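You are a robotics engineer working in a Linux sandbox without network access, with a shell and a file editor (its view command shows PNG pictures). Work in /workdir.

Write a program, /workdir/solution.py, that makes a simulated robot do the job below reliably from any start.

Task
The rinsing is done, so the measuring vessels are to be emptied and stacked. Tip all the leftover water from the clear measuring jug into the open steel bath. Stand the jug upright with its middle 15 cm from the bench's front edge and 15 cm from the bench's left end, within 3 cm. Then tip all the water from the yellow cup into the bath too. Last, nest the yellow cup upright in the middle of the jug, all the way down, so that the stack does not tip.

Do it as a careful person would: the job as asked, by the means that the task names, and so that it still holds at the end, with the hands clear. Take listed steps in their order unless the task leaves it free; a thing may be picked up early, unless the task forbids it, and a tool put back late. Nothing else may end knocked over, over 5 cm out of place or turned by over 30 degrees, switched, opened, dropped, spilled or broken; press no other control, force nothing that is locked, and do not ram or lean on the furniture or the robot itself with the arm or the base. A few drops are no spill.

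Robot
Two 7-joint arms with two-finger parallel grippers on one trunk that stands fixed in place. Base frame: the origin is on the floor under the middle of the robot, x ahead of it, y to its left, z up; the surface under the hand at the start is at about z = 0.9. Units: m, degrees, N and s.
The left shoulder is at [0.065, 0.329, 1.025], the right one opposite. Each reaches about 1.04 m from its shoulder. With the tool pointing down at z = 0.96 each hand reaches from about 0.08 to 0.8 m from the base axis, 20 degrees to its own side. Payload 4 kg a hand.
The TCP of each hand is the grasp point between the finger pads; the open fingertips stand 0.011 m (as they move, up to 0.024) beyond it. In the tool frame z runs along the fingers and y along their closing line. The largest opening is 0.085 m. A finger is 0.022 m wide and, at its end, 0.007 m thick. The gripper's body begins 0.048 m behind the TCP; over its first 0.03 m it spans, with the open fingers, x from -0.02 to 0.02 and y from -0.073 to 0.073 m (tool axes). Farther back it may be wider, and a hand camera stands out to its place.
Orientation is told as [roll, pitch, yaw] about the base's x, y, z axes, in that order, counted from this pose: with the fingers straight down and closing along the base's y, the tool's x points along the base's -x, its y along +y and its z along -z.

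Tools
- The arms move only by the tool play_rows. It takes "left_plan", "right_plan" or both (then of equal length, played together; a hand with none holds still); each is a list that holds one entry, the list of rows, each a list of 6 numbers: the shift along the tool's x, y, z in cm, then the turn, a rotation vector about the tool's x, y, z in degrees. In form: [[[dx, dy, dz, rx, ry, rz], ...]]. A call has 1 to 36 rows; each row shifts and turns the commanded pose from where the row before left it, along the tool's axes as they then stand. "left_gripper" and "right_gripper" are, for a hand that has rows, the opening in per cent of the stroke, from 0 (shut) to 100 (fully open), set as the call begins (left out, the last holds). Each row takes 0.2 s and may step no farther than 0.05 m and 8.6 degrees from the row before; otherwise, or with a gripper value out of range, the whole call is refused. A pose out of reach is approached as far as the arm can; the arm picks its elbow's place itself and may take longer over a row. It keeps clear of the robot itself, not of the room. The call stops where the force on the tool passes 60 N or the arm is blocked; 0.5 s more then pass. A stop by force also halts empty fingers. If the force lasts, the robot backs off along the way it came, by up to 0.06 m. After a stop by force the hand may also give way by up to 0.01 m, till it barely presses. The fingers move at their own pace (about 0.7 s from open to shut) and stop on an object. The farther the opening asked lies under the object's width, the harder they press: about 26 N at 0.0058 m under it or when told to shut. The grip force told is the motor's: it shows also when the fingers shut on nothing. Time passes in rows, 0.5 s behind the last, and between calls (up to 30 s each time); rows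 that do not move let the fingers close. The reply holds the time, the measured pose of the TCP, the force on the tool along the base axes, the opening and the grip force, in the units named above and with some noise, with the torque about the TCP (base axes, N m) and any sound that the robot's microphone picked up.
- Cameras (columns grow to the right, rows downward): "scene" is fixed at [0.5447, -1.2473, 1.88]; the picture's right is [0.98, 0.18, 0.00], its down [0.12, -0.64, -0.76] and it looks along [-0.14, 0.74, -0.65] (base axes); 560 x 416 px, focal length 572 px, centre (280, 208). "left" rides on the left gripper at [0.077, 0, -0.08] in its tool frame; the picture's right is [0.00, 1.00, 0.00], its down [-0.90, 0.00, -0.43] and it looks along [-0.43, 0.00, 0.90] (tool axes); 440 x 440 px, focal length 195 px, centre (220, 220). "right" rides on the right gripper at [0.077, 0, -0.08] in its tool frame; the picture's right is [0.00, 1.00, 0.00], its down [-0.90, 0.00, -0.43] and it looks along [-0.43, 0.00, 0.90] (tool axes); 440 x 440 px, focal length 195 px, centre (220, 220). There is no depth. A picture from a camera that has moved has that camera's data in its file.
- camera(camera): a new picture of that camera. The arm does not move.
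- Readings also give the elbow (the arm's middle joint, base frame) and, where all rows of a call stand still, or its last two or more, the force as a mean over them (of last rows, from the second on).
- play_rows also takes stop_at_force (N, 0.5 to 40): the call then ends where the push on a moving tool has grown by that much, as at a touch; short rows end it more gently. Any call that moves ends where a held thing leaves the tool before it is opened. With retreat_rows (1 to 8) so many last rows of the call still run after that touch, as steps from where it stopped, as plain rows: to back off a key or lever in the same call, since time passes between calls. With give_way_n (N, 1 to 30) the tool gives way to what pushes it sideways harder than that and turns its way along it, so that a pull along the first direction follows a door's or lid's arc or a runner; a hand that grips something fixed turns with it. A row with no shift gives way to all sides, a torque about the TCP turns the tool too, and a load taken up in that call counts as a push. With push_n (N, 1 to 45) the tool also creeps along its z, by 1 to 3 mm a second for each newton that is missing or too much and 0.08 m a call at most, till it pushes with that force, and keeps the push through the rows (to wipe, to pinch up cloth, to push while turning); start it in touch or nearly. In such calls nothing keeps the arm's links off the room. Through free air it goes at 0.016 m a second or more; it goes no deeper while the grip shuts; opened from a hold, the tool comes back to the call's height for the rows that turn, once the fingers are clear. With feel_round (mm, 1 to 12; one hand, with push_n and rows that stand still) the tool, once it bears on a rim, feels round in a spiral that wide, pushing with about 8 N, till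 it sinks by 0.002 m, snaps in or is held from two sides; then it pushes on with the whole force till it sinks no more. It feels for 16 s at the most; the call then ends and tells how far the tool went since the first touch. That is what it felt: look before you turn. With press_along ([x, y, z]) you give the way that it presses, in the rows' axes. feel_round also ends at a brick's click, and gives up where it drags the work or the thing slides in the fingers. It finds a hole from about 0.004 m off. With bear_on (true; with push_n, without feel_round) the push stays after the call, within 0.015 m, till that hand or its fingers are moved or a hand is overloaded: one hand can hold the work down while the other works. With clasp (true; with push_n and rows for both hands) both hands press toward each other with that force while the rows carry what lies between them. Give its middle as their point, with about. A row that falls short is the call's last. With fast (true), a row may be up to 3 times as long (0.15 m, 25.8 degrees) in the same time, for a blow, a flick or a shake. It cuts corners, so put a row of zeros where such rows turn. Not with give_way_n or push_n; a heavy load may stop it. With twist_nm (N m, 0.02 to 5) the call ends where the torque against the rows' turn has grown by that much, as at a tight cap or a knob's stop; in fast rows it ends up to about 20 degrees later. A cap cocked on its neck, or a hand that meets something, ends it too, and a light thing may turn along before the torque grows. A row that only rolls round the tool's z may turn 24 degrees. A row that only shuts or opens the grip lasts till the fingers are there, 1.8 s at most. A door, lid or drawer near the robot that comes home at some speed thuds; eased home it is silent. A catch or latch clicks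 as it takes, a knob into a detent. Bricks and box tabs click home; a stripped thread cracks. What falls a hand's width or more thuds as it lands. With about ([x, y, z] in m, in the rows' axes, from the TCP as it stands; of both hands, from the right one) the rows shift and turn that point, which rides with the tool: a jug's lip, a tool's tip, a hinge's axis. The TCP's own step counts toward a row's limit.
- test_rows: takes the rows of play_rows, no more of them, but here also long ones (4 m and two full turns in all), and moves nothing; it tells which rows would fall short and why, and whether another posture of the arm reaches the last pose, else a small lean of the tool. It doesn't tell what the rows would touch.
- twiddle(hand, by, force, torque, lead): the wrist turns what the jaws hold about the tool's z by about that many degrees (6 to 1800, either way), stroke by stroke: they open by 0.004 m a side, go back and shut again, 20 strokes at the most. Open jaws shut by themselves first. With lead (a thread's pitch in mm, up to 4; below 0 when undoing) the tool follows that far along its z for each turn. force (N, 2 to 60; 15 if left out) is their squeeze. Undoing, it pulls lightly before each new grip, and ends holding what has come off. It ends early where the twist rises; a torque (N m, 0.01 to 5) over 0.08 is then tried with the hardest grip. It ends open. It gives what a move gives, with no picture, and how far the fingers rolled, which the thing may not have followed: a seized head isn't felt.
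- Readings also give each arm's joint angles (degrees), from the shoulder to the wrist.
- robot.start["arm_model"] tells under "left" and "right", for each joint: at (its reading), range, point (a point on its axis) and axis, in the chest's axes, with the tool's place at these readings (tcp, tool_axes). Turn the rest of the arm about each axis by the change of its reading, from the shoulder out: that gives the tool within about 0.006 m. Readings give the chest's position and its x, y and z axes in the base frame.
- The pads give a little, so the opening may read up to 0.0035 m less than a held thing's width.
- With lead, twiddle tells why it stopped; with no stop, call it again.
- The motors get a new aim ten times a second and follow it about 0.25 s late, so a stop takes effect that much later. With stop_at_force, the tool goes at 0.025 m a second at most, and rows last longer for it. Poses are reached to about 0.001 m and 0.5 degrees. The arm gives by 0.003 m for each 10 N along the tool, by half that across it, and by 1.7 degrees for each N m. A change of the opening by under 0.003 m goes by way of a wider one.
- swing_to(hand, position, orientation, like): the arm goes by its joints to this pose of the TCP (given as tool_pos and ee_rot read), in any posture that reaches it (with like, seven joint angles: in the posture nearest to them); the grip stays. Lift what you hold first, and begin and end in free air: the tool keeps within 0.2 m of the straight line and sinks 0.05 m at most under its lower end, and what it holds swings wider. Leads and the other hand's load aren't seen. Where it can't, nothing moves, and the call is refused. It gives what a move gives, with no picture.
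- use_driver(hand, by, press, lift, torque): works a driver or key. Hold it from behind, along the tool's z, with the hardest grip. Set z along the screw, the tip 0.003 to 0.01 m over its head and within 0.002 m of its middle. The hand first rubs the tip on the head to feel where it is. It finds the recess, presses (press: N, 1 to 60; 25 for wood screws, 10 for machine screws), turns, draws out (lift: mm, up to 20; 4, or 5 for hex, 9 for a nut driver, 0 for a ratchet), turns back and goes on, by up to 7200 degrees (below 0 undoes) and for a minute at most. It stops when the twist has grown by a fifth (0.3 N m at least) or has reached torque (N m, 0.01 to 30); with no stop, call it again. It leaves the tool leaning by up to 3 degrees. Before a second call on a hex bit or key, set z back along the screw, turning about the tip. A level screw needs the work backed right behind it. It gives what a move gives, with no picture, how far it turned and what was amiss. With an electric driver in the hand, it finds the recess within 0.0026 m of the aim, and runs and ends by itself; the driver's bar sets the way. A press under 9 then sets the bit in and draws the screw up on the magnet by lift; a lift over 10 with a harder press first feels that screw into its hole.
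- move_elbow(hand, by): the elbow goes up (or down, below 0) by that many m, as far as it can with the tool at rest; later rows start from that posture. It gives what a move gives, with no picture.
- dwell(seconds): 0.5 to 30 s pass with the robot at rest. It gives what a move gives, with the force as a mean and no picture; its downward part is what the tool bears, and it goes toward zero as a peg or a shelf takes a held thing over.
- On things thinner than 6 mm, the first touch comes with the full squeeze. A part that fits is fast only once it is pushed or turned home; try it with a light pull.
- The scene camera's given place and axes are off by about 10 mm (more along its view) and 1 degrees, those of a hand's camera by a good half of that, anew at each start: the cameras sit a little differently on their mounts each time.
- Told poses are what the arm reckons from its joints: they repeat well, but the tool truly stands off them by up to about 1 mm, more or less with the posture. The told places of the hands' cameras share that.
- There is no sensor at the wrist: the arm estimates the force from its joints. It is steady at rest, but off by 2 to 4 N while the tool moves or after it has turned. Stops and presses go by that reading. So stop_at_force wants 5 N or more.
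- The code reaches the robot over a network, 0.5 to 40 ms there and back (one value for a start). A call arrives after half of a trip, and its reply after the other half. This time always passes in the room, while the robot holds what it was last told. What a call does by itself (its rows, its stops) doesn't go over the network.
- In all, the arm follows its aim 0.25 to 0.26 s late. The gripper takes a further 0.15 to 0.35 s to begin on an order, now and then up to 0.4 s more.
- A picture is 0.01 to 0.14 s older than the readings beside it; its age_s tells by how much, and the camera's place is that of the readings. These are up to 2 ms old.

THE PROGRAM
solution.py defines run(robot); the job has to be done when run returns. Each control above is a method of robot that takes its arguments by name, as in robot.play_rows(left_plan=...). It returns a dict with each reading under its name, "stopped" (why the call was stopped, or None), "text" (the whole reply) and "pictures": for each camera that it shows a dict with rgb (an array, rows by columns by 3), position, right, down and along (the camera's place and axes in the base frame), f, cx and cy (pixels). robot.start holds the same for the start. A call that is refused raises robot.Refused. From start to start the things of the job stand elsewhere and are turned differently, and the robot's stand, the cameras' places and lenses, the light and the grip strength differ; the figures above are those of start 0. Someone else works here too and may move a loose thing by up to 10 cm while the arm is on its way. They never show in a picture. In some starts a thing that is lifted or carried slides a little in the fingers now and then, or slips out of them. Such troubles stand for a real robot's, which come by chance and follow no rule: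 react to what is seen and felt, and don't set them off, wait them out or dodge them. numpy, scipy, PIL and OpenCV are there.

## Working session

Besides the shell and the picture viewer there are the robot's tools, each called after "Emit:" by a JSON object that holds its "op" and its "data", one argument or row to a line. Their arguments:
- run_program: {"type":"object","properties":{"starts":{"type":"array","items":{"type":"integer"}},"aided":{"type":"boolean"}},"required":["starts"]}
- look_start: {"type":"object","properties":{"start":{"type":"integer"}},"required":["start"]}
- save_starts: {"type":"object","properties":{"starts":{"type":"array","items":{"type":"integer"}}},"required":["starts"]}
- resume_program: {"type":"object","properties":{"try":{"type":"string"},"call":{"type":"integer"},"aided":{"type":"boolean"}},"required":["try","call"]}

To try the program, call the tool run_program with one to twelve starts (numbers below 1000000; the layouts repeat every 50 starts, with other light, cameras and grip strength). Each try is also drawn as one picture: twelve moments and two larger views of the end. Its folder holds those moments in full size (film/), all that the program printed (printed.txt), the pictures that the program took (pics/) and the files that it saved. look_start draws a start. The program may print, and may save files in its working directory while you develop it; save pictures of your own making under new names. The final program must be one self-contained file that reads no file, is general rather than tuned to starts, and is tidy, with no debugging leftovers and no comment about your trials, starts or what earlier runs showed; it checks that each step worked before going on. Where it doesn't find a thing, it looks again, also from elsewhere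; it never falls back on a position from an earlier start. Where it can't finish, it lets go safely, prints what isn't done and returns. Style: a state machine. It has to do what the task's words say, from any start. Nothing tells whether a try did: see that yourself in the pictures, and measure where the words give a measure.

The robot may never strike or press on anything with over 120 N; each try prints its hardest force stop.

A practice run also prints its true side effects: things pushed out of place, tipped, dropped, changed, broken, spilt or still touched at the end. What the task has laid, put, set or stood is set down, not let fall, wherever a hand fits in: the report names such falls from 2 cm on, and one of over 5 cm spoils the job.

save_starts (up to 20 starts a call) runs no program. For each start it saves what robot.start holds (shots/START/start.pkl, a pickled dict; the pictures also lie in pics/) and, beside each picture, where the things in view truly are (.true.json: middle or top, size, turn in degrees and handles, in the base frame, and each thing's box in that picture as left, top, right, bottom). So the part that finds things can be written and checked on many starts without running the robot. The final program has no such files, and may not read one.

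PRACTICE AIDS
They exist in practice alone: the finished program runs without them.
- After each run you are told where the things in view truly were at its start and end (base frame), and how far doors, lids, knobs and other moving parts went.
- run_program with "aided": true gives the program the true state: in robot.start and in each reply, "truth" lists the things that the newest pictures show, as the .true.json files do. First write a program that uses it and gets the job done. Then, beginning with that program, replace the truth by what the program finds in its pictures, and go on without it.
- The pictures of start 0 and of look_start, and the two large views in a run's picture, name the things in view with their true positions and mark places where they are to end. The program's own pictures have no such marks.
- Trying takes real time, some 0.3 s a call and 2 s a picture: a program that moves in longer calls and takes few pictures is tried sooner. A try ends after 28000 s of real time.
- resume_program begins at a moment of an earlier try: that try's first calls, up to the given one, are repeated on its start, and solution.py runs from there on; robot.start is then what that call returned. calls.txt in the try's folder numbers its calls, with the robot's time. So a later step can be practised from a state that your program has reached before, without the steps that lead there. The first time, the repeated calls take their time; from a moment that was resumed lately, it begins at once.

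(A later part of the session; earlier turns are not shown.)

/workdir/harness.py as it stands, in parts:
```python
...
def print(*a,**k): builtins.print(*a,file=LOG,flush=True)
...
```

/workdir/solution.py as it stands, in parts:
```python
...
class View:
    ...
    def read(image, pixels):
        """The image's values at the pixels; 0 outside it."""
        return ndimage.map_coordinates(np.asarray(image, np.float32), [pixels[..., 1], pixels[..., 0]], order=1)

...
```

```bash
cd /workdir && cat src/d_find.py
```

```text
# ------------------------------------------------------------ finding things

def border(pixels, count=80):
    """Evenly spaced points on the convex outline of the pixels, and their outward normals."""
    hull = pixels[cv2.convexHull(np.float32(pixels), returnPoints=False)[:, 0]]
    hull = np.vstack([hull, hull[:1]])
    run = np.concatenate([[0], np.linalg.norm(np.diff(hull, axis=0), axis=1).cumsum()])
    stations = np.linspace(0, run[-1], count, endpoint=False)
    points = np.stack([np.interp(stations, run, coordinate) for coordinate in hull.T], -1)
    tangents = unit(np.roll(points, -1, 0) - np.roll(points, 1, 0))
    return points, tangents[:, ::-1] * [1, -1]


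def edge_support(view, image, points, softness, width=1.5):
    """How clearly the image rises (up to 1) or falls outward across the outline, and where that is in view."""
    pixels, normals = border(view.project(points))
    inner, outer = pixels - width * normals, pixels + width * normals
    framed = ((np.minimum(inner, outer) > 0) & (np.maximum(inner, outer) < 2 * view.centre)).all(1)
    rise = np.tanh((view.read(image, outer) - view.read(image, inner)) / softness)
    return rise * framed, view.shows(outer) & framed


def shown_support(*arguments):
    """The support of an outline and the share of it in view, each up to 1."""
    rise, shown = edge_support(*arguments)
    return np.array([np.mean(rise * shown), np.mean(shown)])


def rectangle(half, height):
    return np.array([[x * half[0], y * half[1], height] for x, y in product((-1, 1), repeat=2)])


def find_bath(views, bench):
    """The bath's pose, from its grey top frame and the darker basin; None if it is not seen."""
    cell, height = 0.005, BATH_TOP - BENCH_Z
    points = level_map(bench, (-0.1, -0.1), (WORK_LENGTH, BENCH_DEPTH + 0.1), cell, height)
    warmth, light, seen = np.zeros((3,) + points.shape[:2])
    for view in views:
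        pixels = view.project(points)
        shown = view.shows(pixels)
        warmth += shown * np.clip(view.read(view.warmth, pixels), 0, 1)
        light += shown * np.clip(view.read(view.light, pixels) - np.median(view.light[view.open]), -1, 0.6)
        seen += shown
    warmth, light = (warmth + 0.05) / (seen + 0.1), light / (seen + 0.1)
    offsets = level_map(np.eye(4), (-0.18, -0.18), (0.181, 0.181), cell)
    guesses = []
    for yaw in range(0, 180, 5):
        local = np.abs(transform(turn(Z, -yaw), offsets)[..., :2])
        outer, inner = (local - BATH_OUTER).max(-1), (local - BATH_OPENING).max(-1)
        top, around, frame, basin = (zone / zone.sum() for zone in (
            outer < 0, (outer > 0) & (outer < 0.015), (inner > 0) & (inner < 0.02), (inner < 0) & (inner > -0.02)))
        score = correlate(warmth, around - 2 * top) + correlate(light, frame - basin)
        guesses.append((score.max(), *points[peak(score)][:2], yaw + yaw_of(bench)))

    def support(place, width):
        outer, inner = (transform(standing(*place), rectangle(half, height)) for half in (BATH_OUTER, BATH_OPENING))
        return sum(shown_support(view, view.warmth, outer, 0.25, width)
                   + shown_support(view, view.light, inner, 0.25, width) for view in views)

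    def fit(place, width):
        return climb(lambda v: support(v, width)[0], np.array(place), width * np.array([0.002, 0.002, 1]))

    rough = max((fit(guess[1:], 3.5) for guess in sorted(guesses)[-3:]), key=lambda found: found[1])[0]
    place = fit(rough, 1.5)[0]
    found, shown = support(place, 2.0)
    return standing(*place) if shown > 1 and found > 0.55 * shown else None


def jug_outline():
    """Points on the jug's foot and on its rim with the spout."""
    return np.vstack([JUG.outline(), [[-0.072, 0, JUG.height]],
                      [[-0.0685, side * 0.011, JUG.height] for side in (-1, 1)]])


def ring_response(view, points, radius, cell, softness):
    """For each point, how clearly the warmth rises outward across a level ring round it."""
    pixels = view.project(points)
    warmth = cv2.GaussianBlur(np.clip(view.read(view.warmth, pixels), 0, 1.3), (0, 0), 0.8)
    slope = np.stack(np.gradient(warmth)[::-1], -1)
    slope /= np.linalg.norm(slope, axis=-1, keepdims=True) + softness
    slope *= ndimage.minimum_filter(view.shows(pixels), 5)[..., None]
    span = cell * np.ceil(radius / cell + 2)
    offsets = level_map(np.eye(4), (-span, -span), (span + cell / 2, span + cell / 2), cell)
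    band = np.clip(1 - np.abs(np.linalg.norm(offsets, axis=-1) - radius) / cell, 0, 1)
    return sum(correlate(slope[..., k], band * unit(offsets)[..., k]) for k in (0, 1)) / band.sum()


def handle_support(view, place):
    """How clearly the handle shows as a pale bar, for a stack of jug poses."""
    arm = [[x, 0, 0.131] for x in np.linspace(0.068, 0.092, 8)]
    grip = [[0.093, 0, z] for z in np.linspace(0.05, 0.12, 8)]
    points = transform(place, np.array(arm + grip))
    runs = np.array([X] * len(arm) + [Z] * len(grip)) @ np.swapaxes(place[..., :3, :3], -1, -2)
    aside = 0.018 * unit(np.cross(runs, points - view.eye))
    pixels = [view.project(points + side * aside) for side in (-1, 0, 1)]
    left, middle, right = (np.clip(view.read(view.warmth, p), 0, 1.3) for p in pixels)
    shown = view.shows(pixels[0]) & view.shows(pixels[2])
    return np.mean(np.tanh(np.maximum(np.minimum(left, right) - middle, -0.01) / 0.08) * shown, -1)


def jug_support(views, pose, outline):
    base = ring(JUG.radius(WATER_LEVEL), WATER_LEVEL, 48)
    return sum(shown_support(view, view.warmth, transform(pose, outline), 0.06)
               + shown_support(view, view.warmth, transform(pose, base), 0.12) for view in views)


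def fit_jug(views, near, least):
    """The jug's pose within about a centimetre of this one; None if less than that share of its outline shows."""
    outline, yaw = jug_outline(), yaw_of(near)

    def support(spot):
        return jug_support(views, standing(*spot, yaw), outline)

    steps = np.linspace(-0.008, 0.008, 9)
    guess = max(origin(near)[:2] + np.transpose(grid(steps, steps)), key=lambda v: support(v)[0])
    spot = climb(lambda v: support(v)[0], guess, np.full(2, 0.001))[0]
    found, shown = support(spot)
    return standing(*spot, yaw) if shown > 0.5 and found > least * shown else None


def find_jug(views, bench, near=None):
    """The jug's pose, from the paler wood behind it; None if it is not seen."""
    cell = 0.003
    points = level_map(bench, (-0.06, -0.06), (WORK_LENGTH, BENCH_DEPTH), cell)
    score = sum(ring_response(view, points + WATER_LEVEL * Z, JUG.radius(WATER_LEVEL), cell, 0.03)
                + ring_response(view, points + JUG.height * Z, JUG.rim, cell, 0.012) for view in views)
    score *= (transform(inverse(bench), points)[..., :2] > 0.02).all(-1)
    if near is not None:
        score *= apart(shift(points), near) < 0.14
    tops = score * (score == ndimage.maximum_filter(score, 7))
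    guesses = points.reshape(-1, 3)[np.argsort(tops.ravel())[-5:], :2]
    spot = max((climb(lambda v: jug_support(views, standing(*v), JUG.outline())[0], guess, np.full(2, 0.002))
                for guess in guesses), key=lambda found: found[1])[0]
    yaws = np.arange(-180.0, 180.0, 2.0)
    handle = sum(handle_support(view, standing(*spot, yaws)) for view in views)
    if near is not None:
        handle += len(views) * np.cos(np.radians(yaws - yaw_of(near)))
    yaw = yaws[ndimage.gaussian_filter1d(handle, 2, mode="wrap").argmax()]
    return fit_jug(views, standing(*spot, yaw), 0.38)


def cup_support(views, pose, width):
    points = transform(pose, CUP.outline())
    return -sum(edge_support(view, view.amber, points, 40.0, width)[0].mean() for view in views)


def cup_agreement(views, pose):
    """The share by which the yellow in the pictures and the cup's outline cover each other."""
    both = either = 0
    for view in views:
        outline = view.silhouette(transform(pose, CUP.outline()))
        if outline.any():
            blobs = ndimage.label(view.yellow)[0]
            own = np.isin(blobs, blobs[outline & view.yellow])
            water = view.silhouette(transform(pose, ring(CUP.rim - 0.002, CUP.height, 24)))
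            counted = view.open & (own | ~water)
            both += np.sum(counted & own & outline) / outline.sum()
            either += np.sum(counted & (own | outline)) / outline.sum()
    return both / max(either, 0.1)


def fit_cup(views, pose, freedoms):
    """The pose that fits the cup's outline best, free to shift along (x, y, z) or turn about (X, Y, Z) some axes."""
    motions = np.eye(6)[["xyzXYZ".index(letter) for letter in freedoms]]
    mouth = origin(pose @ shift(CUP.height * Z))

    def moved(v):
        move, spin = np.split(v @ motions, 2)
        return shift(mouth + move) @ turn(np.degrees(spin / CUP.height)) @ shift(-mouth) @ pose

    offset = np.zeros(len(motions))
    for width, step in ((8.0, 0.005), (3.0, 0.002), (1.0, 0.001)):
        offset = climb(lambda v: cup_support(views, moved(v), width), offset, np.full(len(motions), step))[0]
    return moved(offset)


def find_cup(views, bench, lying=False):
    """The pose of the cup standing, or lying, on the bench; None if it is not seen so."""
    stances, heights, freedoms = [np.eye(4)], (0.06, 0.095), "xy"
    if lying:
        stances, heights, freedoms = CUP.alike[::2] @ CUP_ON_ITS_SIDE, (0.035,), "xyZ"
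    guesses = []
    for view in views:
        blobs = cv2.connectedComponentsWithStats(np.uint8(view.yellow))[2][1:]
        blobs = blobs[blobs[:, cv2.CC_STAT_AREA] > 80]
        middles = blobs[:, :2] + (blobs[:, 2:4] - 1) / 2
        for spot in np.vstack([view.on_level(middles, BENCH_Z + height) for height in heights]):
            along, inward, _ = transform(inverse(bench), spot[None])[0]
            if -0.03 < along < WORK_LENGTH and -0.03 < inward < BENCH_DEPTH:
                guesses.extend(standing(*spot[:2]) @ stances)
    guesses.sort(key=lambda pose: -cup_support(views, pose, 8.0))
    fits = [fit_cup(views, pose, freedoms) for pose in guesses[:8 if lying else 4]]
    agreement = [cup_agreement(views, pose) for pose in fits]
    return fits[np.argmax(agreement)] if max(agreement, default=0) > 0.7 else None


def find_held_cup(views, expected):
    """The pose of the upright cup in the fingers, where it may have sunk or turned."""
    fits = [fit_cup(views, shift(-sunk * Z) @ expected, "xyzXY") for sunk in (0.0, 0.012, 0.024, 0.036)]
    return max(fits, key=lambda pose: cup_support(views, pose, 1.0))


def water_shows(views, vessel, place):
    floor = transform(place, np.vstack([ring(share * vessel.foot, 0.01, 24) for share in (0.3, 0.55, 0.75)]))
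    warmth = [view.read(view.warmth, view.project(floor))[view.shows(view.project(floor))] for view in views]
    return np.sum(np.concatenate(warmth) < vessel.wet_warmth) > sum(map(len, warmth)) / 2


class Clutter:
    """The other things on the bench: whatever no camera has seen bare wood through."""

    CELL = 0.01
    TALLEST = 0.13

    def __init__(self, bench):
        self.bench = bench
        self.floor = level_map(bench, (0, 0), (WORK_LENGTH, BENCH_DEPTH), self.CELL)
        self.levels = np.arange(0, self.TALLEST + 0.08, self.CELL)
        self.seen_through = np.zeros((len(self.levels),) + self.floor.shape[:2])
        self.seen_through[self.levels > self.TALLEST] = np.inf
        self.seen_through[0, :2] = self.seen_through[0, :, :2] = np.inf
        self.distance = None

    def carve(self, views, room):
        """Take in more pictures; the bath and the vessels do not count as clutter."""
        points = self.floor + self.levels[:, None, None, None] * Z
        for view in views:
            bare = ndimage.binary_closing(ndimage.binary_opening(view.wood, iterations=2), iterations=2)
            self.seen_through += view.read(bare, view.project(points)) > 0.9
        known = room.beside_bath(self.floor) < 0.02
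        for vessel, place in room.places.items():
            known |= apart(shift(self.floor), place) < vessel.rim + 0.012
        self.seen_through[0, known] = np.inf
        solid = np.logical_and.accumulate(self.seen_through < 2)
        solid &= ndimage.binary_opening(solid[0], np.ones((3, 3)))
        self.distance = self.CELL * (ndimage.distance_transform_edt(~solid) - ndimage.distance_transform_edt(solid))

    def gap(self, shape):
        cells = transform(inverse(self.bench), shape[..., :3])[..., ::-1] / self.CELL
        distance = ndimage.map_coordinates(self.distance, np.moveaxis(cells, -1, 0), order=1, mode="nearest")
        return (distance - shape[..., 3]).min(-1)
```

```bash
cd /workdir && cat src/k_room.py src/m_body.py
```

```text
# ----------------------------------------------------------------- obstacles

SWING_Z = BATH_TOP + 0.1        # the TCP swings freely from this height on


class Room:
    """Where things are, and how far a shape keeps from them."""

    def __init__(self):
        self.bench = standing(0.2, 0.3, -90.0)      # straight ahead is where to look until it has been seen
        self.bath = None
        self.clutter = None
        self.places = {}

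    @property
    def goal(self):
        return self.bench @ shift([*GOAL, 0])

    def point(self, along, inward):
        return origin(self.bench @ shift([along, inward, 0]))

    def free_spots(self, vessel):
        """Places away from the goal where the vessel could stand, and how tight each is."""
        along, inward = grid(np.arange(0.08, 0.8, 0.035), np.arange(vessel.rim + 0.035, 0.43, 0.035))
        spots = self.bench @ shift(np.stack([along, inward, 0 * along], -1))
        shape = carry_balls(spots, vessel.shape())
        gap = np.minimum(self.gap(shape, (vessel,)), self.clutter.gap(shape))
        free = (gap > 0.02) & ((apart(spots, self.goal) > 0.14) | (vessel is JUG))
        cost = np.clip(1 - gap / 0.06, 0, 1) + np.clip(1 - inward / 0.12, 0, 1) + apart(spots, self.goal)
        return spots[free], cost[free]

    def beside_bath(self, centres):
        """The level distance from the bath's bulk; negative over it."""
        out = np.abs(transform(inverse(self.bath), centres)[..., :2]) - BATH_BULK
        return np.linalg.norm(np.maximum(out, 0), axis=-1) + np.minimum(out.max(-1), 0)

    def gap(self, shape, ignore=()):
        """The least distance of each set of balls from the wall, the bath and the standing vessels."""
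        centres, height = shape[..., :3], shape[..., 2]
        gaps = BENCH_DEPTH - 0.02 - transform(inverse(self.bench), centres)[..., 1]
        if self.bath is not None:
            gaps = np.minimum(gaps, self._from_post(self.beside_bath(centres), height - BATH_TOP))
        for vessel, place in self.places.items():
            if vessel not in ignore:
                local = transform(inverse(place), centres)
                beside = np.linalg.norm(local[..., :2], axis=-1) - vessel.radius(local[..., 2])
                gaps = np.minimum(gaps, self._from_post(beside, local[..., 2] - vessel.height))
                for *centre, radius in (*vessel.handle, *vessel.spout):
                    gaps = np.minimum(gaps, np.linalg.norm(local - centre, axis=-1) - radius)
        return (gaps - shape[..., 3]).min(-1)

    @staticmethod
    def _from_post(beside, above):
        outside = np.hypot(np.maximum(beside, 0), np.maximum(above, 0))
        return outside + np.minimum(np.maximum(beside, above), 0)


def viewpoint(arm, room, target, eye, spin=0.0):
    """A pose in free air whose camera is as near as may be to the eye and faces the target."""
    across = np.arange(-0.8, 0.81, 0.04)
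    offsets = np.stack(grid(across, across, np.arange(-0.08, 0.09, 0.04)), -1)
    offsets = offsets[np.linalg.norm(eye + offsets - arm.shoulder, axis=1) < 1.0]
    along = unit(target - eye - offsets)
    right = unit(np.cross(along, heading(bearing(target - arm.shoulder)) + Z))
    camera = shift(eye + offsets)
    camera[:, :3, :3] = np.stack([np.cross(right, along), right, along], -1)
    poses = camera @ turn(Z, spin) @ turn(Y, EYE_SQUINT - 13) @ shift(-EYE)
    clear = room.gap(carry_balls(poses, hand_shape(STROKE))) > 0.08
    cost = 10 * np.linalg.norm(offsets, axis=1) + arm.strain(poses)
    cost[~clear | (poses[:, 2, 3] < SWING_Z)] = np.inf
    return poses[cost.argmin()]


# ----------------------------------------------------------------- the robot

class Trouble(Exception):
    """A step did not go as planned."""


@dataclass(frozen=True)
class Pace:
    """The longest shift and turn of one row, and the touch in newtons that ends the move."""
    step: float
    turn: float
    touch: float = 0.0


STEADY = Pace(0.022, 5.0)
GENTLE = Pace(0.012, 3.5)
POURING = Pace(0.008, 1.6)
CREEPING = Pace(0.003, 1.0)
WARY = Pace(0.005, 1.5, 7.0)
FEELING = Pace(0.0015, 1.0, 5.0)


class Body:
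    """The robot's controls and readings, in terms of poses."""

    MOST_ROWS = 36

    def __init__(self, robot):
        self.robot = robot
        self.readings = robot.start
        chest = shift(robot.start["chest position"])
        chest[:3, :3] = np.transpose(robot.start["chest axes"])
        self.arms = {hand: Arm(robot.start["arm_model"][hand], chest) for hand in HANDS}
        self.cameras = {name: Camera(name) for name in ("scene", *HANDS)}

    def pose(self, hand):
        pose = shift(self.readings[f"{hand}_tool_pos"])
        turned = Rotation.from_euler("xyz", self.readings[f"{hand}_ee_rot"], degrees=True)
        pose[:3, :3] = turned.as_matrix() @ TOOL_DOWN
        return pose

    def joints(self, hand):
        return np.radians(self.readings[f"{hand}_joint angles"])

    def width(self, hand):
        return self.readings[f"{hand}_width"]

    def has_something(self, hand):
        """Whether fingers that were told to shut are kept apart."""
        return self.width(hand) > 0.0015

    def shape(self, hands=HANDS):
        return np.vstack([part for hand in hands for part in (
            self.arms[hand].links(self.joints(hand)),
            carry_balls(self.pose(hand), hand_shape(self.width(hand))))])

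    def gap_from_idle(self, hand, shape):
        """The least distance of each set of balls from the other arm."""
        idle = self.shape([other for other in HANDS if other != hand])
        gaps = cdist(shape[..., :3].reshape(-1, 3), idle[:, :3]) - idle[:, 3]
        return (gaps.min(1).reshape(shape.shape[:-1]) - shape[..., 3]).min(-1)

    def first_views(self):
        return [View(self.cameras[name], picture, self.shape())
                for name, picture in self.robot.start["pictures"].items()]

    def view(self, name):
        return View(self.cameras[name], self.robot.camera(camera=name)["pictures"][name], self.shape())

    def _call(self, control, **arguments):
        try:
            self.readings = control(**arguments)
        except self.robot.Refused as refusal:
            raise Trouble(f"the robot refused a move ({refusal})") from refusal
        return self.readings["stopped"]

    def _rows(self, hand, keys, pace):
        path = subdivide([self.pose(hand), *keys], pace.step, pace.turn)
        if len(path) < 2:
            return [[0.0] * 6]
        moves, spins = difference(path[:-1], path[1:])
        return np.hstack([100 * moves, spins]).tolist()

    def accepts(self, hand, keys):
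        """Whether the arm can run through the key poses from where it is."""
        try:
            reply = self.robot.test_rows(**{f"{hand}_plan": [self._rows(hand, keys, Pace(0.5, 60.0))]})
        except self.robot.Refused:
            return False
        return f"{hand} hand would fall short" not in reply

    def play(self, hand, keys, pace):
        """Run through the key poses; returns why the arm stopped early, or None."""
        rows = self._rows(hand, keys, pace)
        options = {"stop_at_force": pace.touch} if pace.touch else {}
        for first in range(0, len(rows), self.MOST_ROWS):
            plan = {f"{hand}_plan": [rows[first:first + self.MOST_ROWS]]}
            stopped = self._call(self.robot.play_rows, **plan, **options)
            if stopped:
                return stopped
        return None

    def move(self, hand, keys, pace):
        self._check_arrival(hand, keys[-1], self.play(hand, keys, pace))

    def swing(self, hand, pose):
        """Go to a pose in free air and arrive with the elbow on top."""
        angles = Rotation.from_matrix(pose[:3, :3] @ TOOL_DOWN).as_euler("xyz", degrees=True)
        like = np.degrees(self.arms[hand].posture(pose)[0])
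        try:
            stopped = self._call(self.robot.swing_to, hand=hand, position=origin(pose).tolist(),
                                 orientation=angles.tolist(), like=like.tolist())
        except Trouble:
            if not self.accepts(hand, [pose]):
                raise
            stopped = self.play(hand, [pose], STEADY)
        self._check_arrival(hand, pose, stopped)

    def _check_arrival(self, hand, pose, stopped):
        move, spin = map(np.linalg.norm, difference(self.pose(hand), pose))
        if stopped or move > 0.012 or spin > 4:
            raise Trouble(f"the {hand} hand did not arrive ({(stopped or 'out of reach').split(';')[0]})")

    def grip(self, hand, width):
        """Set the opening and return what it has come to."""
        still = {f"{hand}_plan": [[[0.0] * 6] * 3], f"{hand}_gripper": 100 * min(width / STROKE, 1.0)}
        self._call(self.robot.play_rows, **still)
        return self.width(hand)

    def wait(self, seconds):
        self._call(self.robot.dwell, seconds=seconds)
```

```bash
cd /workdir && cat src/n_plan.py
```

```text
# --------------------------------------------------------------------- holds

POUR_TILT = 110.0
DRAIN_SECONDS = 2.5
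LIFT = 0.045                    # a carry begins and ends this far over the bench
NEST_PAUSE = 0.06               # this far over the jug's floor the cup is still in full view


@dataclass(frozen=True, eq=False)
class Hold:
    """A way to hold a vessel."""
    hand: str
    vessel: Vessel
    grasp: np.ndarray       # the tool's pose in the vessel's frame
    opening: float          # of the fingers, before and after
    widths: tuple           # the least and the most that they read in a firm hold
    lips: tuple = ()        # the places round the rim where water can run out past the fingers
    looseness: float = 0.0  # a cost for a hold in which the vessel turns more easily

    def fits(self, width):
        return min(self.widths) < width < max(self.widths)

    def rise(self):
        """How far the open hand has to go up to be over the rim."""
        hand = carry_balls(self.grasp, hand_shape(self.opening))
        return self.vessel.height + 0.012 - (hand[:, 2] - hand[:, 3]).min()


def slanted(toward, slant):
    """The tool with its fingers leaning from straight down toward a heading, and its camera on top."""
    return turn(Z, toward) @ turn(Y, -slant) @ turn(X, 180.0)


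def rim_pinches(opening, *styles):
    """Pinches of the jug's wall; a style is a slant, the TCP's depth under the rim and a looseness."""
    for hand, angle, side, way, style in product(HANDS, (48, 66, 85, 103, 120), (-1, 1), (-1, 1), styles):
        slant, depth, looseness = style
        place = [0.0565, way * 0.004 * slant * depth, JUG.height - depth]
        grasp = turn(Z, side * angle) @ shift(place) @ turn(Y, 4.0) @ slanted(90 * way, slant)
        lips = tuple(lip for lip in (180, -side * 130, -side * 100, -side * 70) if abs(wrap(lip - side * angle)) > 80)
        yield Hold(hand, JUG, grasp, opening, (0.0045, 0.015), lips, looseness)


def side_grips():
    for hand, slant in product(HANDS, (25, 40, 52, 65)):
        grasp = shift(0.074 * Z) @ slanted(0.0, slant) @ shift(-0.005 * Z)
        yield Hold(hand, CUP, grasp, STROKE, (0.063, 0.077), (-75, -60, 60, 75))


def top_grips():
    for hand in HANDS:
        yield Hold(hand, CUP, shift(0.104 * Z) @ slanted(0.0, 0.0), STROKE, (0.064, 0.0765))


RIM_PINCHES = list(rim_pinches(0.04, (15, 0.035, 0.3), (28, 0.03, 0.0), (40, 0.022, 0.1)))
SHALLOW_PINCHES = list(rim_pinches(0.03, (28, 0.012, 0.0)))     # these stay over a nested cup
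SIDE_GRIPS, TOP_GRIPS = list(side_grips()), list(top_grips())


def set_downs(places):
    return shift([LIFT * Z, 0 * Z]) @ places[:, None]


def squeeze(gap, comfortable, least):
    """The cost of a narrow gap."""
    return np.where(gap > least, np.clip(1 - gap / comfortable, 0, None) ** 2, np.inf)


class Planner:
    """Chooses holds and paths.

    A use (pours, stands, nests, or what rests_for returns) tells for a hold
    the runs of vessel poses that would do, and what each costs in itself.
    """

    def __init__(self, body, room):
        self.body = body
        self.room = room
        self.shunned = {hand: [] for hand in HANDS}

    def shun(self, hand, tool):
        """Prefer other tool poses to this one from now on."""
        self.shunned[hand].append(tool)

    def pours(self, hold):
        vessel = hold.vessel
        progress = np.linspace(0, 1, 5)
        shape = np.vstack([vessel.shape(), carry_balls(hold.grasp, hand_shape(np.mean(hold.widths)))])
        aim, swerve, along, across = grid(range(0, 360, 15), (-40, 0, 40), (-0.055, 0, 0.055), (-0.012, 0, 0.012))
        spots = transform(self.room.bath, np.stack([along, across, np.full_like(aim, BATH_TOP - BENCH_Z)], -1))
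        streams = shift(spots)[:, None] @ turn(Z, aim[:, None] + swerve[:, None] * progress) @ shift(-0.01 * X)
        runs, costs = [], []
        for lip in hold.lips:
            by_spout = lip == 180
            edge = turn(Z, lip) @ shift([vessel.rim + 0.006 * by_spout, 0, vessel.height])
            tipped = turn(Y, vessel.dry_tilt + (POUR_TILT - vessel.dry_tilt) * progress) @ inverse(edge)
            moved = carry_balls(tipped, shape)
            near_lip = np.linalg.norm(moved[..., :2], axis=-1) < 0.17
            fall = 0.022 - ((moved[..., 2] - moved[..., 3]) * near_lip).min(-1)
            runs.append(streams @ shift(fall[:, None] * Z) @ tipped)
            twist = 1 - (hold.grasp[:3, 1] @ heading(lip)) ** 2
            costs.append(twist + 0.3 * (not by_spout) + (fall[2:].max() / 0.09) ** 4 + 0.003 * np.abs(swerve)
                         + 4 * np.abs(along) + 25 * np.abs(across))
        return np.concatenate(runs), np.concatenate(costs)

    def stands(self, _):
        places = self.room.goal @ turn(Z, np.arange(0.0, 360.0, 10.0)) @ shift(-JUG_MIDDLE)
        return set_downs(places), np.zeros(len(places))

    def nests(self, hold):
        floor = shift(origin(self.room.places[JUG]) + JUG_FLOOR * Z)
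        outward = unit(origin(floor) - self.body.arms[hold.hand].shoulder)
        heights = np.array([JUG.height + 0.014, 0.11, NEST_PAUSE])
        leans = np.array([0.0, 7.0, 14.0])
        leaning = shift(heights[:, None] * Z) @ turn(np.cross(outward, Z), leans[:, None] * [1, 0.5, 0])
        runs = floor @ leaning[:, None] @ CUP.alike[:, None]
        return runs.reshape(-1, len(heights), 4, 4), np.repeat(leans / 40, len(CUP.alike))

    def rests_for(self, holds, *uses):
        """Set-downs on free spots from which one of the holds can take the vessel on to the uses."""
        vessel = holds[0].vessel
        spots, cost = self.room.free_spots(vessel)
        cost += np.min([self.pick_cost(hold, spots[:, None] @ vessel.alike).min(1)
                        + sum(self.least_cost(hold, use) for use in uses) for hold in holds], 0)
        return self.rests(spots, cost)

    @staticmethod
    def rests(spots, cost):
        places = (spots[:, None] @ CUP.alike).reshape(-1, 4, 4)
        return lambda _: (set_downs(places), np.repeat(cost, len(CUP.alike)))

    def cost(self, hold, tools, loaded, ignore=()):
        """How awkward and how tight each tool pose is; infinite where it cannot be had."""
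        arm = self.body.arms[hold.hand]
        cost = arm.strain(tools)
        for tool in self.shunned[hold.hand]:
            cost += (apart(tools, tool) < 0.03) & (np.abs(tools - tool).max((-1, -2)) < 0.25)
        within = np.isfinite(cost)
        if within.any():
            tools, ignore = tools[within], (hold.vessel, *ignore)
            shape = np.concatenate([carry_balls(tools, hand_shape(hold.opening)),
                                    arm.links(arm.posture(tools)[0])], -2)
            gap = (shape[..., 2] - shape[..., 3]).min(-1) - BENCH_Z
            if loaded:
                shape = np.concatenate([shape, carry_balls(tools @ inverse(hold.grasp), hold.vessel.shape())], -2)
            cost[within] += (3 * squeeze(np.minimum(gap, self.room.gap(shape, ignore)), 0.03, 0.0)
                             + 2 * squeeze(self.room.clutter.gap(shape), 0.025, -0.015)
                             + squeeze(self.body.gap_from_idle(hold.hand, shape), 0.08, 0.01))
        return cost

    def pick_cost(self, hold, places):
        tools = shift([hold.rise() * Z, 0 * Z]) @ (places @ hold.grasp)[..., None, :, :]
        return self.cost(hold, tools, False).max(-1)

    def options(self, hold, use):
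        """The use's runs that can be had, as tool poses, the cheapest first; and their costs."""
        runs, cost = use(hold)
        tools = runs @ hold.grasp
        likely = np.argsort(cost + self.body.arms[hold.hand].strain(tools).max(1))[:80 if use == self.pours else 500]
        ignore = (JUG,) if use == self.nests else ()
        cost = cost[likely] + self.cost(hold, tools[likely], True, ignore).max(1)
        order = np.argsort(cost)[:np.isfinite(cost).sum()]
        return tools[likely[order]], cost[order]

    def least_cost(self, hold, use):
        return self.options(hold, use)[1].min(initial=np.inf)

    def eased(self, hand, tool, height, draw, lean):
        """The tool's pose raised to a height, and drawn and leant back toward the shoulder."""
        outward = heading(bearing(origin(tool) - self.body.arms[hand].shoulder))
        place = origin(tool) + np.maximum(height - tool[2, 3], 0)[:, None] * Z - draw[:, None] * outward
        return shift(place) @ turn(np.cross(outward, Z), lean) @ shift(-origin(tool)) @ tool

    def best_path(self, hold, paths, cost, loaded):
        """Of some paths, each a few key poses, the best one; None if all are blocked."""
        share = np.linspace(0, 1, 9)[1:, None]
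        tools = np.concatenate([between(paths[:, k], paths[:, k + 1], share) for k in range(paths.shape[1] - 1)])
        along = self.cost(hold, tools, loaded)
        cost = cost + along.max(0) + 2 * along.mean(0)
        if loaded:
            most_tilt = max(hold.vessel.dry_tilt, tilt_of(paths[0, 0] @ inverse(hold.grasp))) + 2
            cost[tilt_of(tools @ inverse(hold.grasp)).max(0) > most_tilt] = np.inf
        return paths[cost.argmin()] if np.isfinite(cost.min()) else None

    def hover(self, hold, tool):
        """A pose in free air to which the empty hand can go straight from this one, or None."""
        draw, lean = grid((0, 0.05, 0.1, 0.16), (0, 12, 25))
        ends = self.eased(hold.hand, tool, np.full_like(draw, SWING_Z), draw, lean)
        path = self.best_path(hold, np.stack(np.broadcast_arrays(tool, ends), 1), 2 * draw + lean / 100, False)
        return None if path is None else path[-1]

    def route(self, hold, start, end):
        """The key poses that carry the vessel from one tool pose to another, or None."""
        rise, draw, lean = grid((0, 0.04, 0.08, 0.12, 0.15, 0.18), (0, 0.05, 0.1, 0.16, 0.24), (0, 14))
        height = min(start[2, 3], end[2, 3]) + rise
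        paths, costs = [], []
        for first, last in ((1, 1), (1, 0), (0, 1)):
            paths.append(np.stack(np.broadcast_arrays(
                start, self.eased(hold.hand, start, height, first * draw, first * lean),
                self.eased(hold.hand, end, height, last * draw, last * lean), end), 1))
            costs.append(rise + (first + last) * (draw + lean / 100))
        path = self.best_path(hold, np.concatenate(paths), np.concatenate(costs), True)
        return None if path is None else path[1:]

    def rehearse(self, hold, q, keys):
        """The joint angles after the arm has run through the key poses; None if it would not get through."""
        arm = self.body.arms[hold.hand]
        trail, miss = arm.follow(q[None], subdivide(keys, 0.025, 6.0)[None])
        links = arm.links(trail[0])
        clear = self.room.gap(links, (hold.vessel,)).min() > 0 and (links[..., 2] - links[..., 3]).min() > BENCH_Z + 0.02
        return trail[0, -1] if clear and miss[0] < 0.003 else None

    def carries(self, hold, use, q, start, tries):
        """Routes to a run of the use, each with that run and the joint angles after it has been run both ways."""
        runs = self.options(hold, use)[0]
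        for index in np.unique(np.geomspace(1, max(len(runs), 1), tries).astype(int))[:len(runs)]:
            run = runs[index - 1]
            route = self.route(hold, start, run[0])
            if route is not None:
                after = self.rehearse(hold, q, [start, *route, *run, *run[::-1]])
                if after is not None:
                    yield route, run, after

    def choose(self, holds, uses, tries=25):
        """The best hold that serves all uses in turn, the tool's pose for it and the hover; or None."""
        ranked = []
        for hold in holds:
            places = self.room.places[hold.vessel] @ hold.vessel.alike
            cost = self.pick_cost(hold, places) + hold.looseness
            for use in reversed(uses):
                if np.isfinite(cost).any():
                    cost += self.least_cost(hold, use)
            ranked += [(cost[k], hold, places[k]) for k in np.argsort(cost)[:4] if np.isfinite(cost[k])]
        for _, hold, place in sorted(ranked, key=lambda entry: entry[0])[:tries]:
            hover = self.hover(hold, shift(hold.rise() * Z) @ place @ hold.grasp)
            if hover is not None and self._serves(hold, place, hover, uses):
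                return hold, place @ hold.grasp, hover
        return None

    def _serves(self, hold, place, hover, uses):
        tool = place @ hold.grasp
        start = shift(LIFT * Z) @ tool
        q = self.rehearse(hold, self.body.arms[hold.hand].posture(hover)[0],
                          [hover, shift(hold.rise() * Z) @ tool, tool, start])
        for use in uses:
            carry = None if q is None else next(self.carries(hold, use, q, start, 4), None)
            if carry is None:
                return False
            start, q = carry[1][0], carry[2]
        return True
```

```bash
cd /workdir && cat src/s_job.py
```

```text
# ------------------------------------------------------------------- the job

class State(Enum):
    SURVEY = auto()
    INSPECT = auto()
    CHOOSE = auto()
    TAKE = auto()
    POUR = auto()
    SET_DOWN = auto()
    NEST = auto()
    CHECK_STACK = auto()
    RECOVER = auto()
    LET_GO = auto()
    END = auto()


class Job:
    """The state machine. Each state's method does one step, checks it and returns the next state."""

    PATIENCE = 12           # setbacks after which nothing new is picked up
    MOST_POURS = 3
    SURVEY_SPOTS = ((0.15, 0.15, -55), (0.35, 0.4, 0), (0.55, 0.15, 55))

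    def __init__(self, robot):
        self.body = Body(robot)
        self.room = Room()
        self.planner = Planner(self.body, self.room)
        self.calibration_views = self.body.first_views()
        self.views = []                     # taken for the next state to judge
        self.surveys = self.setbacks = 0
        self.pours = {JUG: 0, CUP: 0}
        self.wet = {JUG: True, CUP: True}
        self.nested = False
        self.hold = self.aim = self.hover = None
        self.holding = False
        self.agenda = []                    # the states and uses still to come with this hold
        self.ways_back = []                 # the stretches of the held vessel's way, each in reverse

    def run(self):
        steps = {State.SURVEY: self.survey, State.INSPECT: self.inspect, State.CHOOSE: self.choose,
                 State.TAKE: self.take, State.POUR: self.pour, State.SET_DOWN: self.set_down,
                 State.NEST: self.nest, State.CHECK_STACK: self.check_stack,
                 State.RECOVER: self.recover, State.LET_GO: self.let_go}
        state = State.SURVEY
        while state is not State.END:
            try:
                state = steps[state]()
            except Trouble as trouble:
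                print(f"{state.name}: {trouble}")
                self.setbacks += 1
                state = State.RECOVER if self.setbacks < self.PATIENCE + 4 else State.LET_GO
        self.report()

    def report(self):
        steps = {"emptying the jug": not self.wet[JUG], "standing the jug in its place": self.jug_placed(0.022),
                 "emptying the cup": not self.wet[CUP], "nesting the cup in the jug": self.nested}
        undone = [name for name, done in steps.items() if not done]
        print(f"Not done: {', '.join(undone)}." if undone else "Done: both vessels are empty and stacked in place.")

    # states

    def survey(self):
        """Look at the bench from several sides, each time from others."""
        body, room = self.body, self.room
        for hand in HANDS:
            self.guess_bench()
            self.rise(hand)
            self.park(hand)
        self.views = self.overview()
        self.guess_bench()
        for hand in HANDS:
            for along, inward, spin in self.SURVEY_SPOTS:
                target = room.point(along, inward)
                eye = target + 0.5 * Z + 0.1 * (self.surveys > 0) * heading(135.0 * self.surveys)
                with suppress(Trouble):
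                    body.swing(hand, viewpoint(body.arms[hand], room, target, eye, spin))
                    self.views.append(body.view(hand))
            self.park(hand)
        self.surveys += 1
        if room.clutter is None:
            self.measure_bench()
        return State.INSPECT

    def inspect(self):
        """Find everything anew, with both hands out of the way."""
        room, self.hold = self.room, None
        overview = self.overview()
        views, self.views = self.views + overview, []
        room.bath = find_bath(views, room.bench)
        found = {JUG: find_jug(views, room.bench, room.places.get(JUG))}
        if not self.nested:
            cup = find_cup(views, room.bench)
            found[CUP] = find_cup(views, room.bench, lying=True) if cup is None else cup
        room.places = {vessel: place for vessel, place in found.items() if place is not None}
        missing = [vessel.name for vessel in found if vessel not in room.places] + ["bath"] * (room.bath is None)
        if missing:
            print(f"INSPECT: no {' or '.join(missing)} is seen on the bench")
            self.setbacks += 3
            return State.SURVEY if self.setbacks <= self.PATIENCE else State.END
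        room.clutter.carve(views, room)
        self.check_water(JUG, overview, room.places[JUG])
        return State.CHOOSE

    def choose(self):
        """Decide what to pick up next, how, and what to do with it."""
        if self.setbacks > self.PATIENCE:
            return State.END
        for detour, (holds, agenda) in enumerate(self.errands()):
            choice = self.planner.choose(holds, [use for _, use in agenda])
            if choice is not None:
                self.hold, self.aim, self.hover = choice
                self.agenda = agenda
                self.setbacks += detour
                return State.TAKE
        return State.END

    def take(self):
        body, hold = self.body, self.hold
        above = shift(hold.rise() * Z)
        body.swing(hold.hand, self.hover)
        body.grip(hold.hand, hold.opening)
        body.move(hold.hand, [above @ self.aim], STEADY)
        self.aim = self.correction(0.012) @ self.aim
        self.descend([above @ self.aim, self.aim])
        if hold.vessel is CUP:
            self.correction(0.008)
        width = body.grip(hold.hand, 0.0)
        self.check_firm()
        self.holding, self.ways_back = True, []
        body.move(hold.hand, [shift(LIFT * Z) @ self.aim], GENTLE)
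        self.check_firm()
        if self.setbacks < self.PATIENCE / 2 and not lies(self.room.places[hold.vessel]) and self.has_slid(width):
            raise Trouble(f"the {hold.vessel.name} has slid in the fingers")
        return self.agenda[0][0]

    def pour(self):
        body, room, hold = self.body, self.room, self.hold
        run = self.carry()
        bath = find_bath(self.overview(), room.bench)
        if bath is not None and apart(bath, room.bath) > 0.015:
            room.bath = bath
            run = self.carry()
        self.check_firm()
        body.move(hold.hand, run[1:], POURING)
        body.wait(DRAIN_SECONDS)
        self.check_held()
        self.pours[hold.vessel] += 1
        self.go_back()
        self.agenda.pop(0)
        return self.agenda[0][0]

    def set_down(self):
        hold = self.hold
        self.feel_down(self.carry()[-1])
        place = self.room.places[hold.vessel] = self.aim @ inverse(hold.grasp)
        if hold.vessel is CUP:
            self.check_water(CUP, [self.body.view(hold.hand)], place)
        self.leave()
        return State.CHECK_STACK if self.nested else State.INSPECT

    def nest(self):
        body, room, hold = self.body, self.room, self.hold
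        run = self.carry()
        jug = find_jug([body.view(name) for name in body.cameras if name != hold.hand], room.bench, room.places[JUG])
        if jug is not None and apart(jug, room.places[JUG]) > 0.012:
            raise Trouble("the jug is not where it was")
        self.descend(run[1:])
        seen, expected = self.held_cup()
        if apart(seen, expected) > 0.009 or seen[2, 3] - expected[2, 3] > 0.005:
            raise Trouble("the cup has slid in the fingers")
        if not self.feel_down(shift(-NEST_PAUSE * Z) @ run[-1], 0.017):
            raise Trouble("the cup does not go all the way down")
        self.leave()
        return State.CHECK_STACK

    def check_stack(self):
        """The cup has to stand on the jug's floor, in its middle."""
        from_above, views = self.views, self.views + self.overview()
        jug = find_jug(views, self.room.bench, self.room.places[JUG])
        floor = (self.room.places[JUG] if jug is None else jug) @ shift(JUG_FLOOR * Z)
        cup = fit_cup(views, floor, "xyz")
        self.nested = (cup_agreement(from_above, cup) > 0.75 and apart(cup, floor) < 0.014
                       and abs(cup[2, 3] - floor[2, 3]) < 0.008)
        if not self.nested:
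            raise Trouble("the cup does not stand in the middle of the jug")
        return State.INSPECT

    def recover(self):
        """Put down what is still held, else clear the hand; then look again."""
        hold = self.hold
        if hold is None:
            self.setbacks += 2
            return State.SURVEY
        self.planner.shun(hold.hand, self.aim)
        self.body.wait(1.0)
        if self.holding and self.body.has_something(hold.hand):
            self.go_back()
            if self.ways_back:
                self.agenda = [(State.SET_DOWN, self.planner.rests(*self.room.free_spots(hold.vessel)))]
                return State.SET_DOWN
            self.stand_here()
        self.leave()
        return State.INSPECT

    def let_go(self):
        """Take what is held back to where it was last low over the bench, stand it there, and clear the hand."""
        if self.holding:
            with suppress(Trouble):
                low = BENCH_Z + self.hold.grasp[2, 3] + LIFT + 0.005
                while self.ways_back and self.body.pose(self.hold.hand)[2, 3] > low:
                    self.go_back()
            with suppress(Trouble):
                self.stand_here()
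        if self.hold is not None:
            with suppress(Trouble):
                self.leave()
        return State.END

    # what the states share

    def errands(self):
        """The holds and the agenda for the next step of the job, then for detours that may make it possible."""
        planner = self.planner
        pour, stand, nest = (State.POUR, planner.pours), (State.SET_DOWN, planner.stands), (State.NEST, planner.nests)
        if not self.nested and lies(self.room.places[CUP]):
            holds, agenda = SIDE_GRIPS, [(State.SET_DOWN, planner.rests_for(TOP_GRIPS))]
        elif self.wet[JUG] and self.pours[JUG] < self.MOST_POURS:
            holds, agenda = RIM_PINCHES, [pour, stand]
        elif not self.jug_placed(0.02 if self.pours[CUP] else 0.012):
            holds, agenda = SHALLOW_PINCHES if self.nested else RIM_PINCHES, [stand]
        elif self.wet[CUP] and self.pours[CUP] < self.MOST_POURS:
            holds, agenda = SIDE_GRIPS, [pour, (State.SET_DOWN, planner.rests_for(TOP_GRIPS, planner.nests))]
        elif not self.nested:
            holds, agenda = TOP_GRIPS, [nest]
        else:
            return
        yield holds, agenda
        if holds is RIM_PINCHES:
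            yield RIM_PINCHES, [(State.SET_DOWN, planner.rests_for(holds, *(use for _, use in agenda)))]
            yield SIDE_GRIPS, [(State.SET_DOWN, planner.rests_for(SIDE_GRIPS, planner.pours))]
        elif not self.nested:
            yield SIDE_GRIPS, [(State.SET_DOWN, planner.rests_for(holds, agenda[0][1]))]
        print(f"CHOOSE: no hand can get at the {holds[0].vessel.name} and take it where it has to go")

    def jug_placed(self, within):
        return JUG in self.room.places and apart(self.room.places[JUG] @ shift(JUG_MIDDLE), self.room.goal) < within

    def overview(self):
        return [self.body.view(name) for name in self.body.cameras]

    def guess_bench(self):
        if self.room.clutter is None:
            bench = find_bench(self.calibration_views + self.views)
            self.room.bench = self.room.bench if bench is None else bench

    def measure_bench(self):
        self.guess_bench()
        self.calibration_views += self.views
        calibrated = calibrate(self.calibration_views, self.room.bench)
        bench = refine_bench(self.calibration_views, self.room.bench)
        if bench is None or not (calibrated or self.surveys > 1):
            raise Trouble("the bench is not seen well enough")
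        self.room.bench, self.room.clutter = bench, Clutter(bench)

    def correction(self, most):
        """The small shift from where the hand aims to where the vessel is seen now."""
        hold = self.hold
        expected = self.aim @ inverse(hold.grasp)
        if hold.vessel is JUG:
            place = fit_jug(self.overview(), expected, 0.33)
        else:
            views = [self.body.view(hold.hand)]
            place = fit_cup(views, expected, "xy")
            place = place if cup_agreement(views, place) > 0.78 else None
        if place is None or apart(place, expected) > most:
            raise Trouble(f"the {hold.vessel.name} is not seen where it was")
        return shift(origin(place) - origin(expected))

    def check_water(self, vessel, views, place):
        if self.wet[vessel] and self.pours[vessel]:
            self.wet[vessel] = water_shows(views, vessel, place)

    def check_held(self):
        if not self.body.has_something(self.hold.hand):
            raise Trouble(f"the {self.hold.vessel.name} is not in the fingers")

    def check_firm(self):
        if not self.hold.fits(self.body.width(self.hold.hand)):
            raise Trouble(f"the {self.hold.vessel.name} is not firmly in the fingers")

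    def held_cup(self):
        """The cup's pose as it is seen in the fingers, and as it should be."""
        expected = self.body.pose(self.hold.hand) @ inverse(self.hold.grasp)
        return find_held_cup([self.body.view(self.hold.hand)], expected), expected

    def has_slid(self, first_width):
        """The cup's sliding is seen. The jug's is felt: less of its curved wall keeps the fingers less apart."""
        hold = self.hold
        if hold.vessel is JUG:
            return self.body.width(hold.hand) < first_width - 0.002
        seen, expected = (origin(pose @ hold.grasp) for pose in self.held_cup())
        return np.linalg.norm(seen - expected) > (0.006 if hold in TOP_GRIPS else 0.012)

    def carry(self):
        """Take the vessel to where the agenda's next use begins, and return that use's tool poses."""
        body, hold = self.body, self.hold
        use = self.agenda[0][1]
        for route, run, _ in self.planner.carries(hold, use, body.joints(hold.hand), body.pose(hold.hand), 16):
            if body.accepts(hold.hand, [*route, *run]):
                self.aim = run[-1]
                self.ways_back.append([*route[::-1], body.pose(hold.hand)])
                body.move(hold.hand, route, STEADY)
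                self.ways_back.append(run[::-1])
                self.check_held()
                return run
        raise Trouble(f"there is no way to carry the {hold.vessel.name} on")

    def descend(self, keys):
        """Go down through the key poses. The force reading is unsteady, so a touch counts when it comes twice."""
        body, hand = self.body, self.hold.hand
        try:
            body.move(hand, keys, WARY)
        except Trouble:
            body.move(hand, [shift(0.008 * Z) @ body.pose(hand)], GENTLE)
            body.move(hand, keys[-1:], WARY)

    def feel_down(self, seated, slack=0.008):
        """Lower the vessel until it, or the hand, bears; returns whether that is within the slack of its seat.

        A touch higher up counts only when it comes again at the same height.
        """
        body, hand = self.body, self.hold.hand
        heights = [np.inf]
        while len(heights) < 2 or slack < heights[-1] < heights[-2] - 0.002:
            body.play(hand, [shift(-0.02 * Z) @ seated], FEELING)
            self.check_held()
            heights.append(body.pose(hand)[2, 3] - seated[2, 3])
        return heights[-1] <= slack

    def stand_here(self):
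        """Lower the vessel onto what lies right under it."""
        tool = self.body.pose(self.hold.hand)
        lowest = transform(tool @ inverse(self.hold.grasp), self.hold.vessel.outline())[:, 2].min()
        self.feel_down(shift((BENCH_Z - lowest) * Z) @ tool)

    def go_back(self):
        """Take the held vessel back to where the last stretch of its way began."""
        if self.ways_back:
            way = subdivide(self.ways_back[-1], GENTLE.step, GENTLE.turn)
            here = np.abs(way - self.body.pose(self.hold.hand)).sum((1, 2)).argmin()
            self.body.move(self.hold.hand, way[here:], GENTLE)
            self.ways_back.pop()

    def release(self):
        """Open the fingers. In the jug's mouth they open only for a moment, or the hand would jam there."""
        body, hand = self.body, self.hold.hand
        tool = body.pose(hand)
        if (self.hold.vessel is CUP and apart(tool, self.room.places[JUG]) < JUG.rim
                and tool[2, 3] < BENCH_Z + JUG.height):
            body.move(hand, [shift(0.002 * Z) @ tool], GENTLE)
            body.grip(hand, 2 * CUP.rim + 0.008)
            self.holding = False
            body.grip(hand, 2 * CUP.rim + 0.001)
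            body.move(hand, [shift(0.028 * Z) @ tool], CREEPING)
        else:
            body.grip(hand, self.hold.opening)

    def leave(self):
        """Let go, take a picture from above, and clear the hand."""
        hand = self.hold.hand
        if self.body.has_something(hand):
            self.release()
        self.holding = False
        self.rise(hand)
        self.views = [self.body.view(hand)]
        self.park(hand)

    def rise(self, hand):
        """Take the empty hand straight up off a vessel, and on into free air."""
        tool, hold = self.body.pose(hand), self.hold
        keys = [shift(max(SWING_Z + 0.04 - tool[2, 3], 0) * Z) @ tool]
        if hold is not None and hold.hand == hand and tool[2, 3] < SWING_Z:
            above = shift(hold.rise() * Z) @ tool
            hover = self.planner.hover(hold, above)
            keys = keys if hover is None else [above, hover]
        self.body.play(hand, keys, STEADY)

    def park(self, hand):
        """Take the hand out of the way, to where its camera overlooks the work."""
        arm = self.body.arms[hand]
        eye = arm.shoulder + 0.42 * heading(35 * np.sign(arm.shoulder[1])) + 0.4 * Z
        self.body.swing(hand, viewpoint(arm, self.room, self.room.point(0.3, 0.3), eye))


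def run(robot):
    Job(robot).run()
```

```bash
cd /workdir && cat harness.py; cat brief.py; ls runs | tail -15
```

```text
import pickle,time,traceback
np.set_printoptions(precision=4,suppress=True,linewidth=170)
import builtins
LOG=open('dev.txt','w')
def print(*a,**k): builtins.print(*a,file=LOG,flush=True)
class Spy:
    def __init__(s,r):
        s.r=r; s.start=r.start; s.Refused=r.Refused; s.log=[]; s.T={}; s.n=0; s.job=None; s.see(r.start)
    def see(s,r):
        t=r.get('truth') or []
        for t in (t['things'] if isinstance(t,dict) else t):
            o=s.T.get(t['name']); s.T[t['name']]=t
            if t['name'] in ('measuring jug','plastic cup','ultrasonic bath') and (o is None or np.linalg.norm(np.subtract(o['centre'],t['centre']))>0.0025 or abs(o['tilt']-t['tilt'])>1):
                print('      TRUE',t['name'],t['centre'],t['yaw'],'tilt',t['tilt'],{k:v for k,v in t.items() if k not in('name','centre','size','yaw','tilt','foot_top_z','handles','box')} or '')
    def __getattr__(s,name):
        def call(**kw):
            s.n+=1; r=getattr(s.r,name)(**kw); b=s.job.body
            if name=='camera':
                c=kw['camera']; h=s.job.hold
                s.log.append(dict(n=s.n,tag=s.tag,name=c,pic=r['pictures'][c],shape=b.shape(),truth=r.get('truth'),tools={k:b.pose(k) for k in HANDS},widths={k:b.width(k) for k in HANDS},hold=h and (h.hand,h.vessel.name,h.grasp)))
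                print('   %d cam %s'%(s.n,c))
            elif name!='test_rows':
                h=kw.get('hand') or ('left' if 'left_plan' in kw else 'right' if 'right_plan' in kw else s.job.hold.hand if s.job.hold else 'left')
                ex={k:r[k] for k in r if not k.startswith(('left_','right_','chest','stopped in')) and 'joints allow' not in k and k not in('text','truth','pictures','stopped','time_s')}
                print('   %d %s %s t%.0f'%(s.n,name[:5],h[0],r['time_s']),r[h+'_tool_pos'],'F',r[h+'_force'],'w',r[h+'_width'],(r['stopped'] or '').replace("; the commanded pose now lies on the row's line, as far along as the tool got",'').replace('the force on the tool changed by as much as was asked','TOUCH'),ex or '')
            s.see(r); return r
        return call
def run(robot):
    spy=Spy(robot); job=spy.job=Job(spy)
    if 'PRESET' in globals(): PRESET(job)
    def wrapped(name,f):
        def g():
            spy.tag=name; print('==',name); t=time.process_time(); out=f()
            if name=='choose' and out is not State.END:
                h=job.hold; print('   hold',h.hand,h.vessel.name,'a%.0f s%.0f'%(bearing(origin(h.grasp)),180-tilt_of(h.grasp)),'at',origin(job.room.places[h.vessel])[:2],'goal',origin(job.room.goal)[:2],'%.1fs'%(time.process_time()-t))
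            return out
        return g
    for st in State:
        if hasattr(job,st.name.lower()): setattr(job,st.name.lower(),wrapped(st.name.lower(),getattr(job,st.name.lower())))
    try: job.run()
    except Exception: print(traceback.format_exc())
    finally: pickle.dump(dict(log=spy.log,mounts={n:c.mount for n,c in job.body.cameras.items()},bench=job.room.bench),open('job.pkl','wb'))
from dev import *
import re
for f in sorted(glob.glob(f'/workdir/runs/{sys.argv[1]}/dev.txt'),key=lambda f:(f[:18],int(f.split('start')[1].split('/')[0]))):
    L=open(f).read().split('\n'); out=[f.split('start')[1].split('/')[0]]; last=''
    for i,l in enumerate(L):
        if l.startswith('   hold'): p=l.split(); out.append('|%s%s%s'%(p[1][0],p[2][0].upper(),p[4][1:])); last=p[2]
        elif l.startswith('Done'): out.append('OK')
        elif re.match(r'[A-Za-z]',l): out.append('[!'+l[:130].replace('is not seen where it was','moved')+']')
        elif 'TOUCH' in l:
            prev=[x for x in L[:i] if 'TRUE' in x and last in x]; out.append('t'+(prev[-1].split('tilt')[1].strip() if prev else ''))
        elif '{' in l: out.append('[?'+l[l.index('{'):][:130].strip()+']')
    T={}
    for e in pickle.load(open(f.replace('dev.txt','job.pkl'),'rb'))['log']: T.update({t['name']:t for t in things(e['truth'] or [])})
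    if T:
        g=true_bench(T)@shift([.15,.15,0]); out.append('axis%.0f mid%.0f cup%.0f z%.3f'%(1000*apart(true_jug(T),g),1000*apart(true_of(T,'measuring jug'),g),1000*apart(true_jug(T),true_of(T,'plastic cup')),T['plastic cup']['centre'][2]))
    print(*out)
015_start6
015_start9
016_start36
017_start36
018_start36
019_start14
020_start1
020_start10
020_start2
020_start3
020_start31
020_start36
020_start4
020_start5
020_start7
```

```bash
cd /workdir && cat src/*.py harness.py > solution.py && python -c "import solution" && python - <<'E'
import ast,re
src=''.join(open(f).read() for f in sorted(__import__('glob').glob('src/*.py')))
t=ast.parse(src)
names=set()
for n in ast.walk(t):
    if isinstance(n,(ast.FunctionDef,ast.ClassDef)): names.add(n.name)
    elif isinstance(n,ast.Name) and isinstance(n.ctx,ast.Store): names.add(n.id)
    elif isinstance(n,ast.Attribute) and isinstance(n.ctx,ast.Store): names.add(n.attr)
    elif isinstance(n,ast.alias): names.add((n.asname or n.name))
    elif isinstance(n,ast.arg): names.add(n.arg)
print([n for n in names if len(re.findall(r'\b'+n+r'\b',src))<2])
for f in ast.walk(t):
    if isinstance(f,ast.FunctionDef):
        loads={n.id for n in ast.walk(f) if isinstance(n,ast.Name) and isinstance(n.ctx,ast.Load)}
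        st={n.id for n in ast.walk(f) if isinstance(n,ast.Name) and isinstance(n.ctx,ast.Store)}|{a.arg for a in f.args.args}
        u=st-loads-{'self','_'}
        if u: print(f.name,u)
print([(i+1,len(l)) for i,l in enumerate(src.split('\n')) if len(l)>120])
E
```

```text
[]
[(1208, 121)]
```

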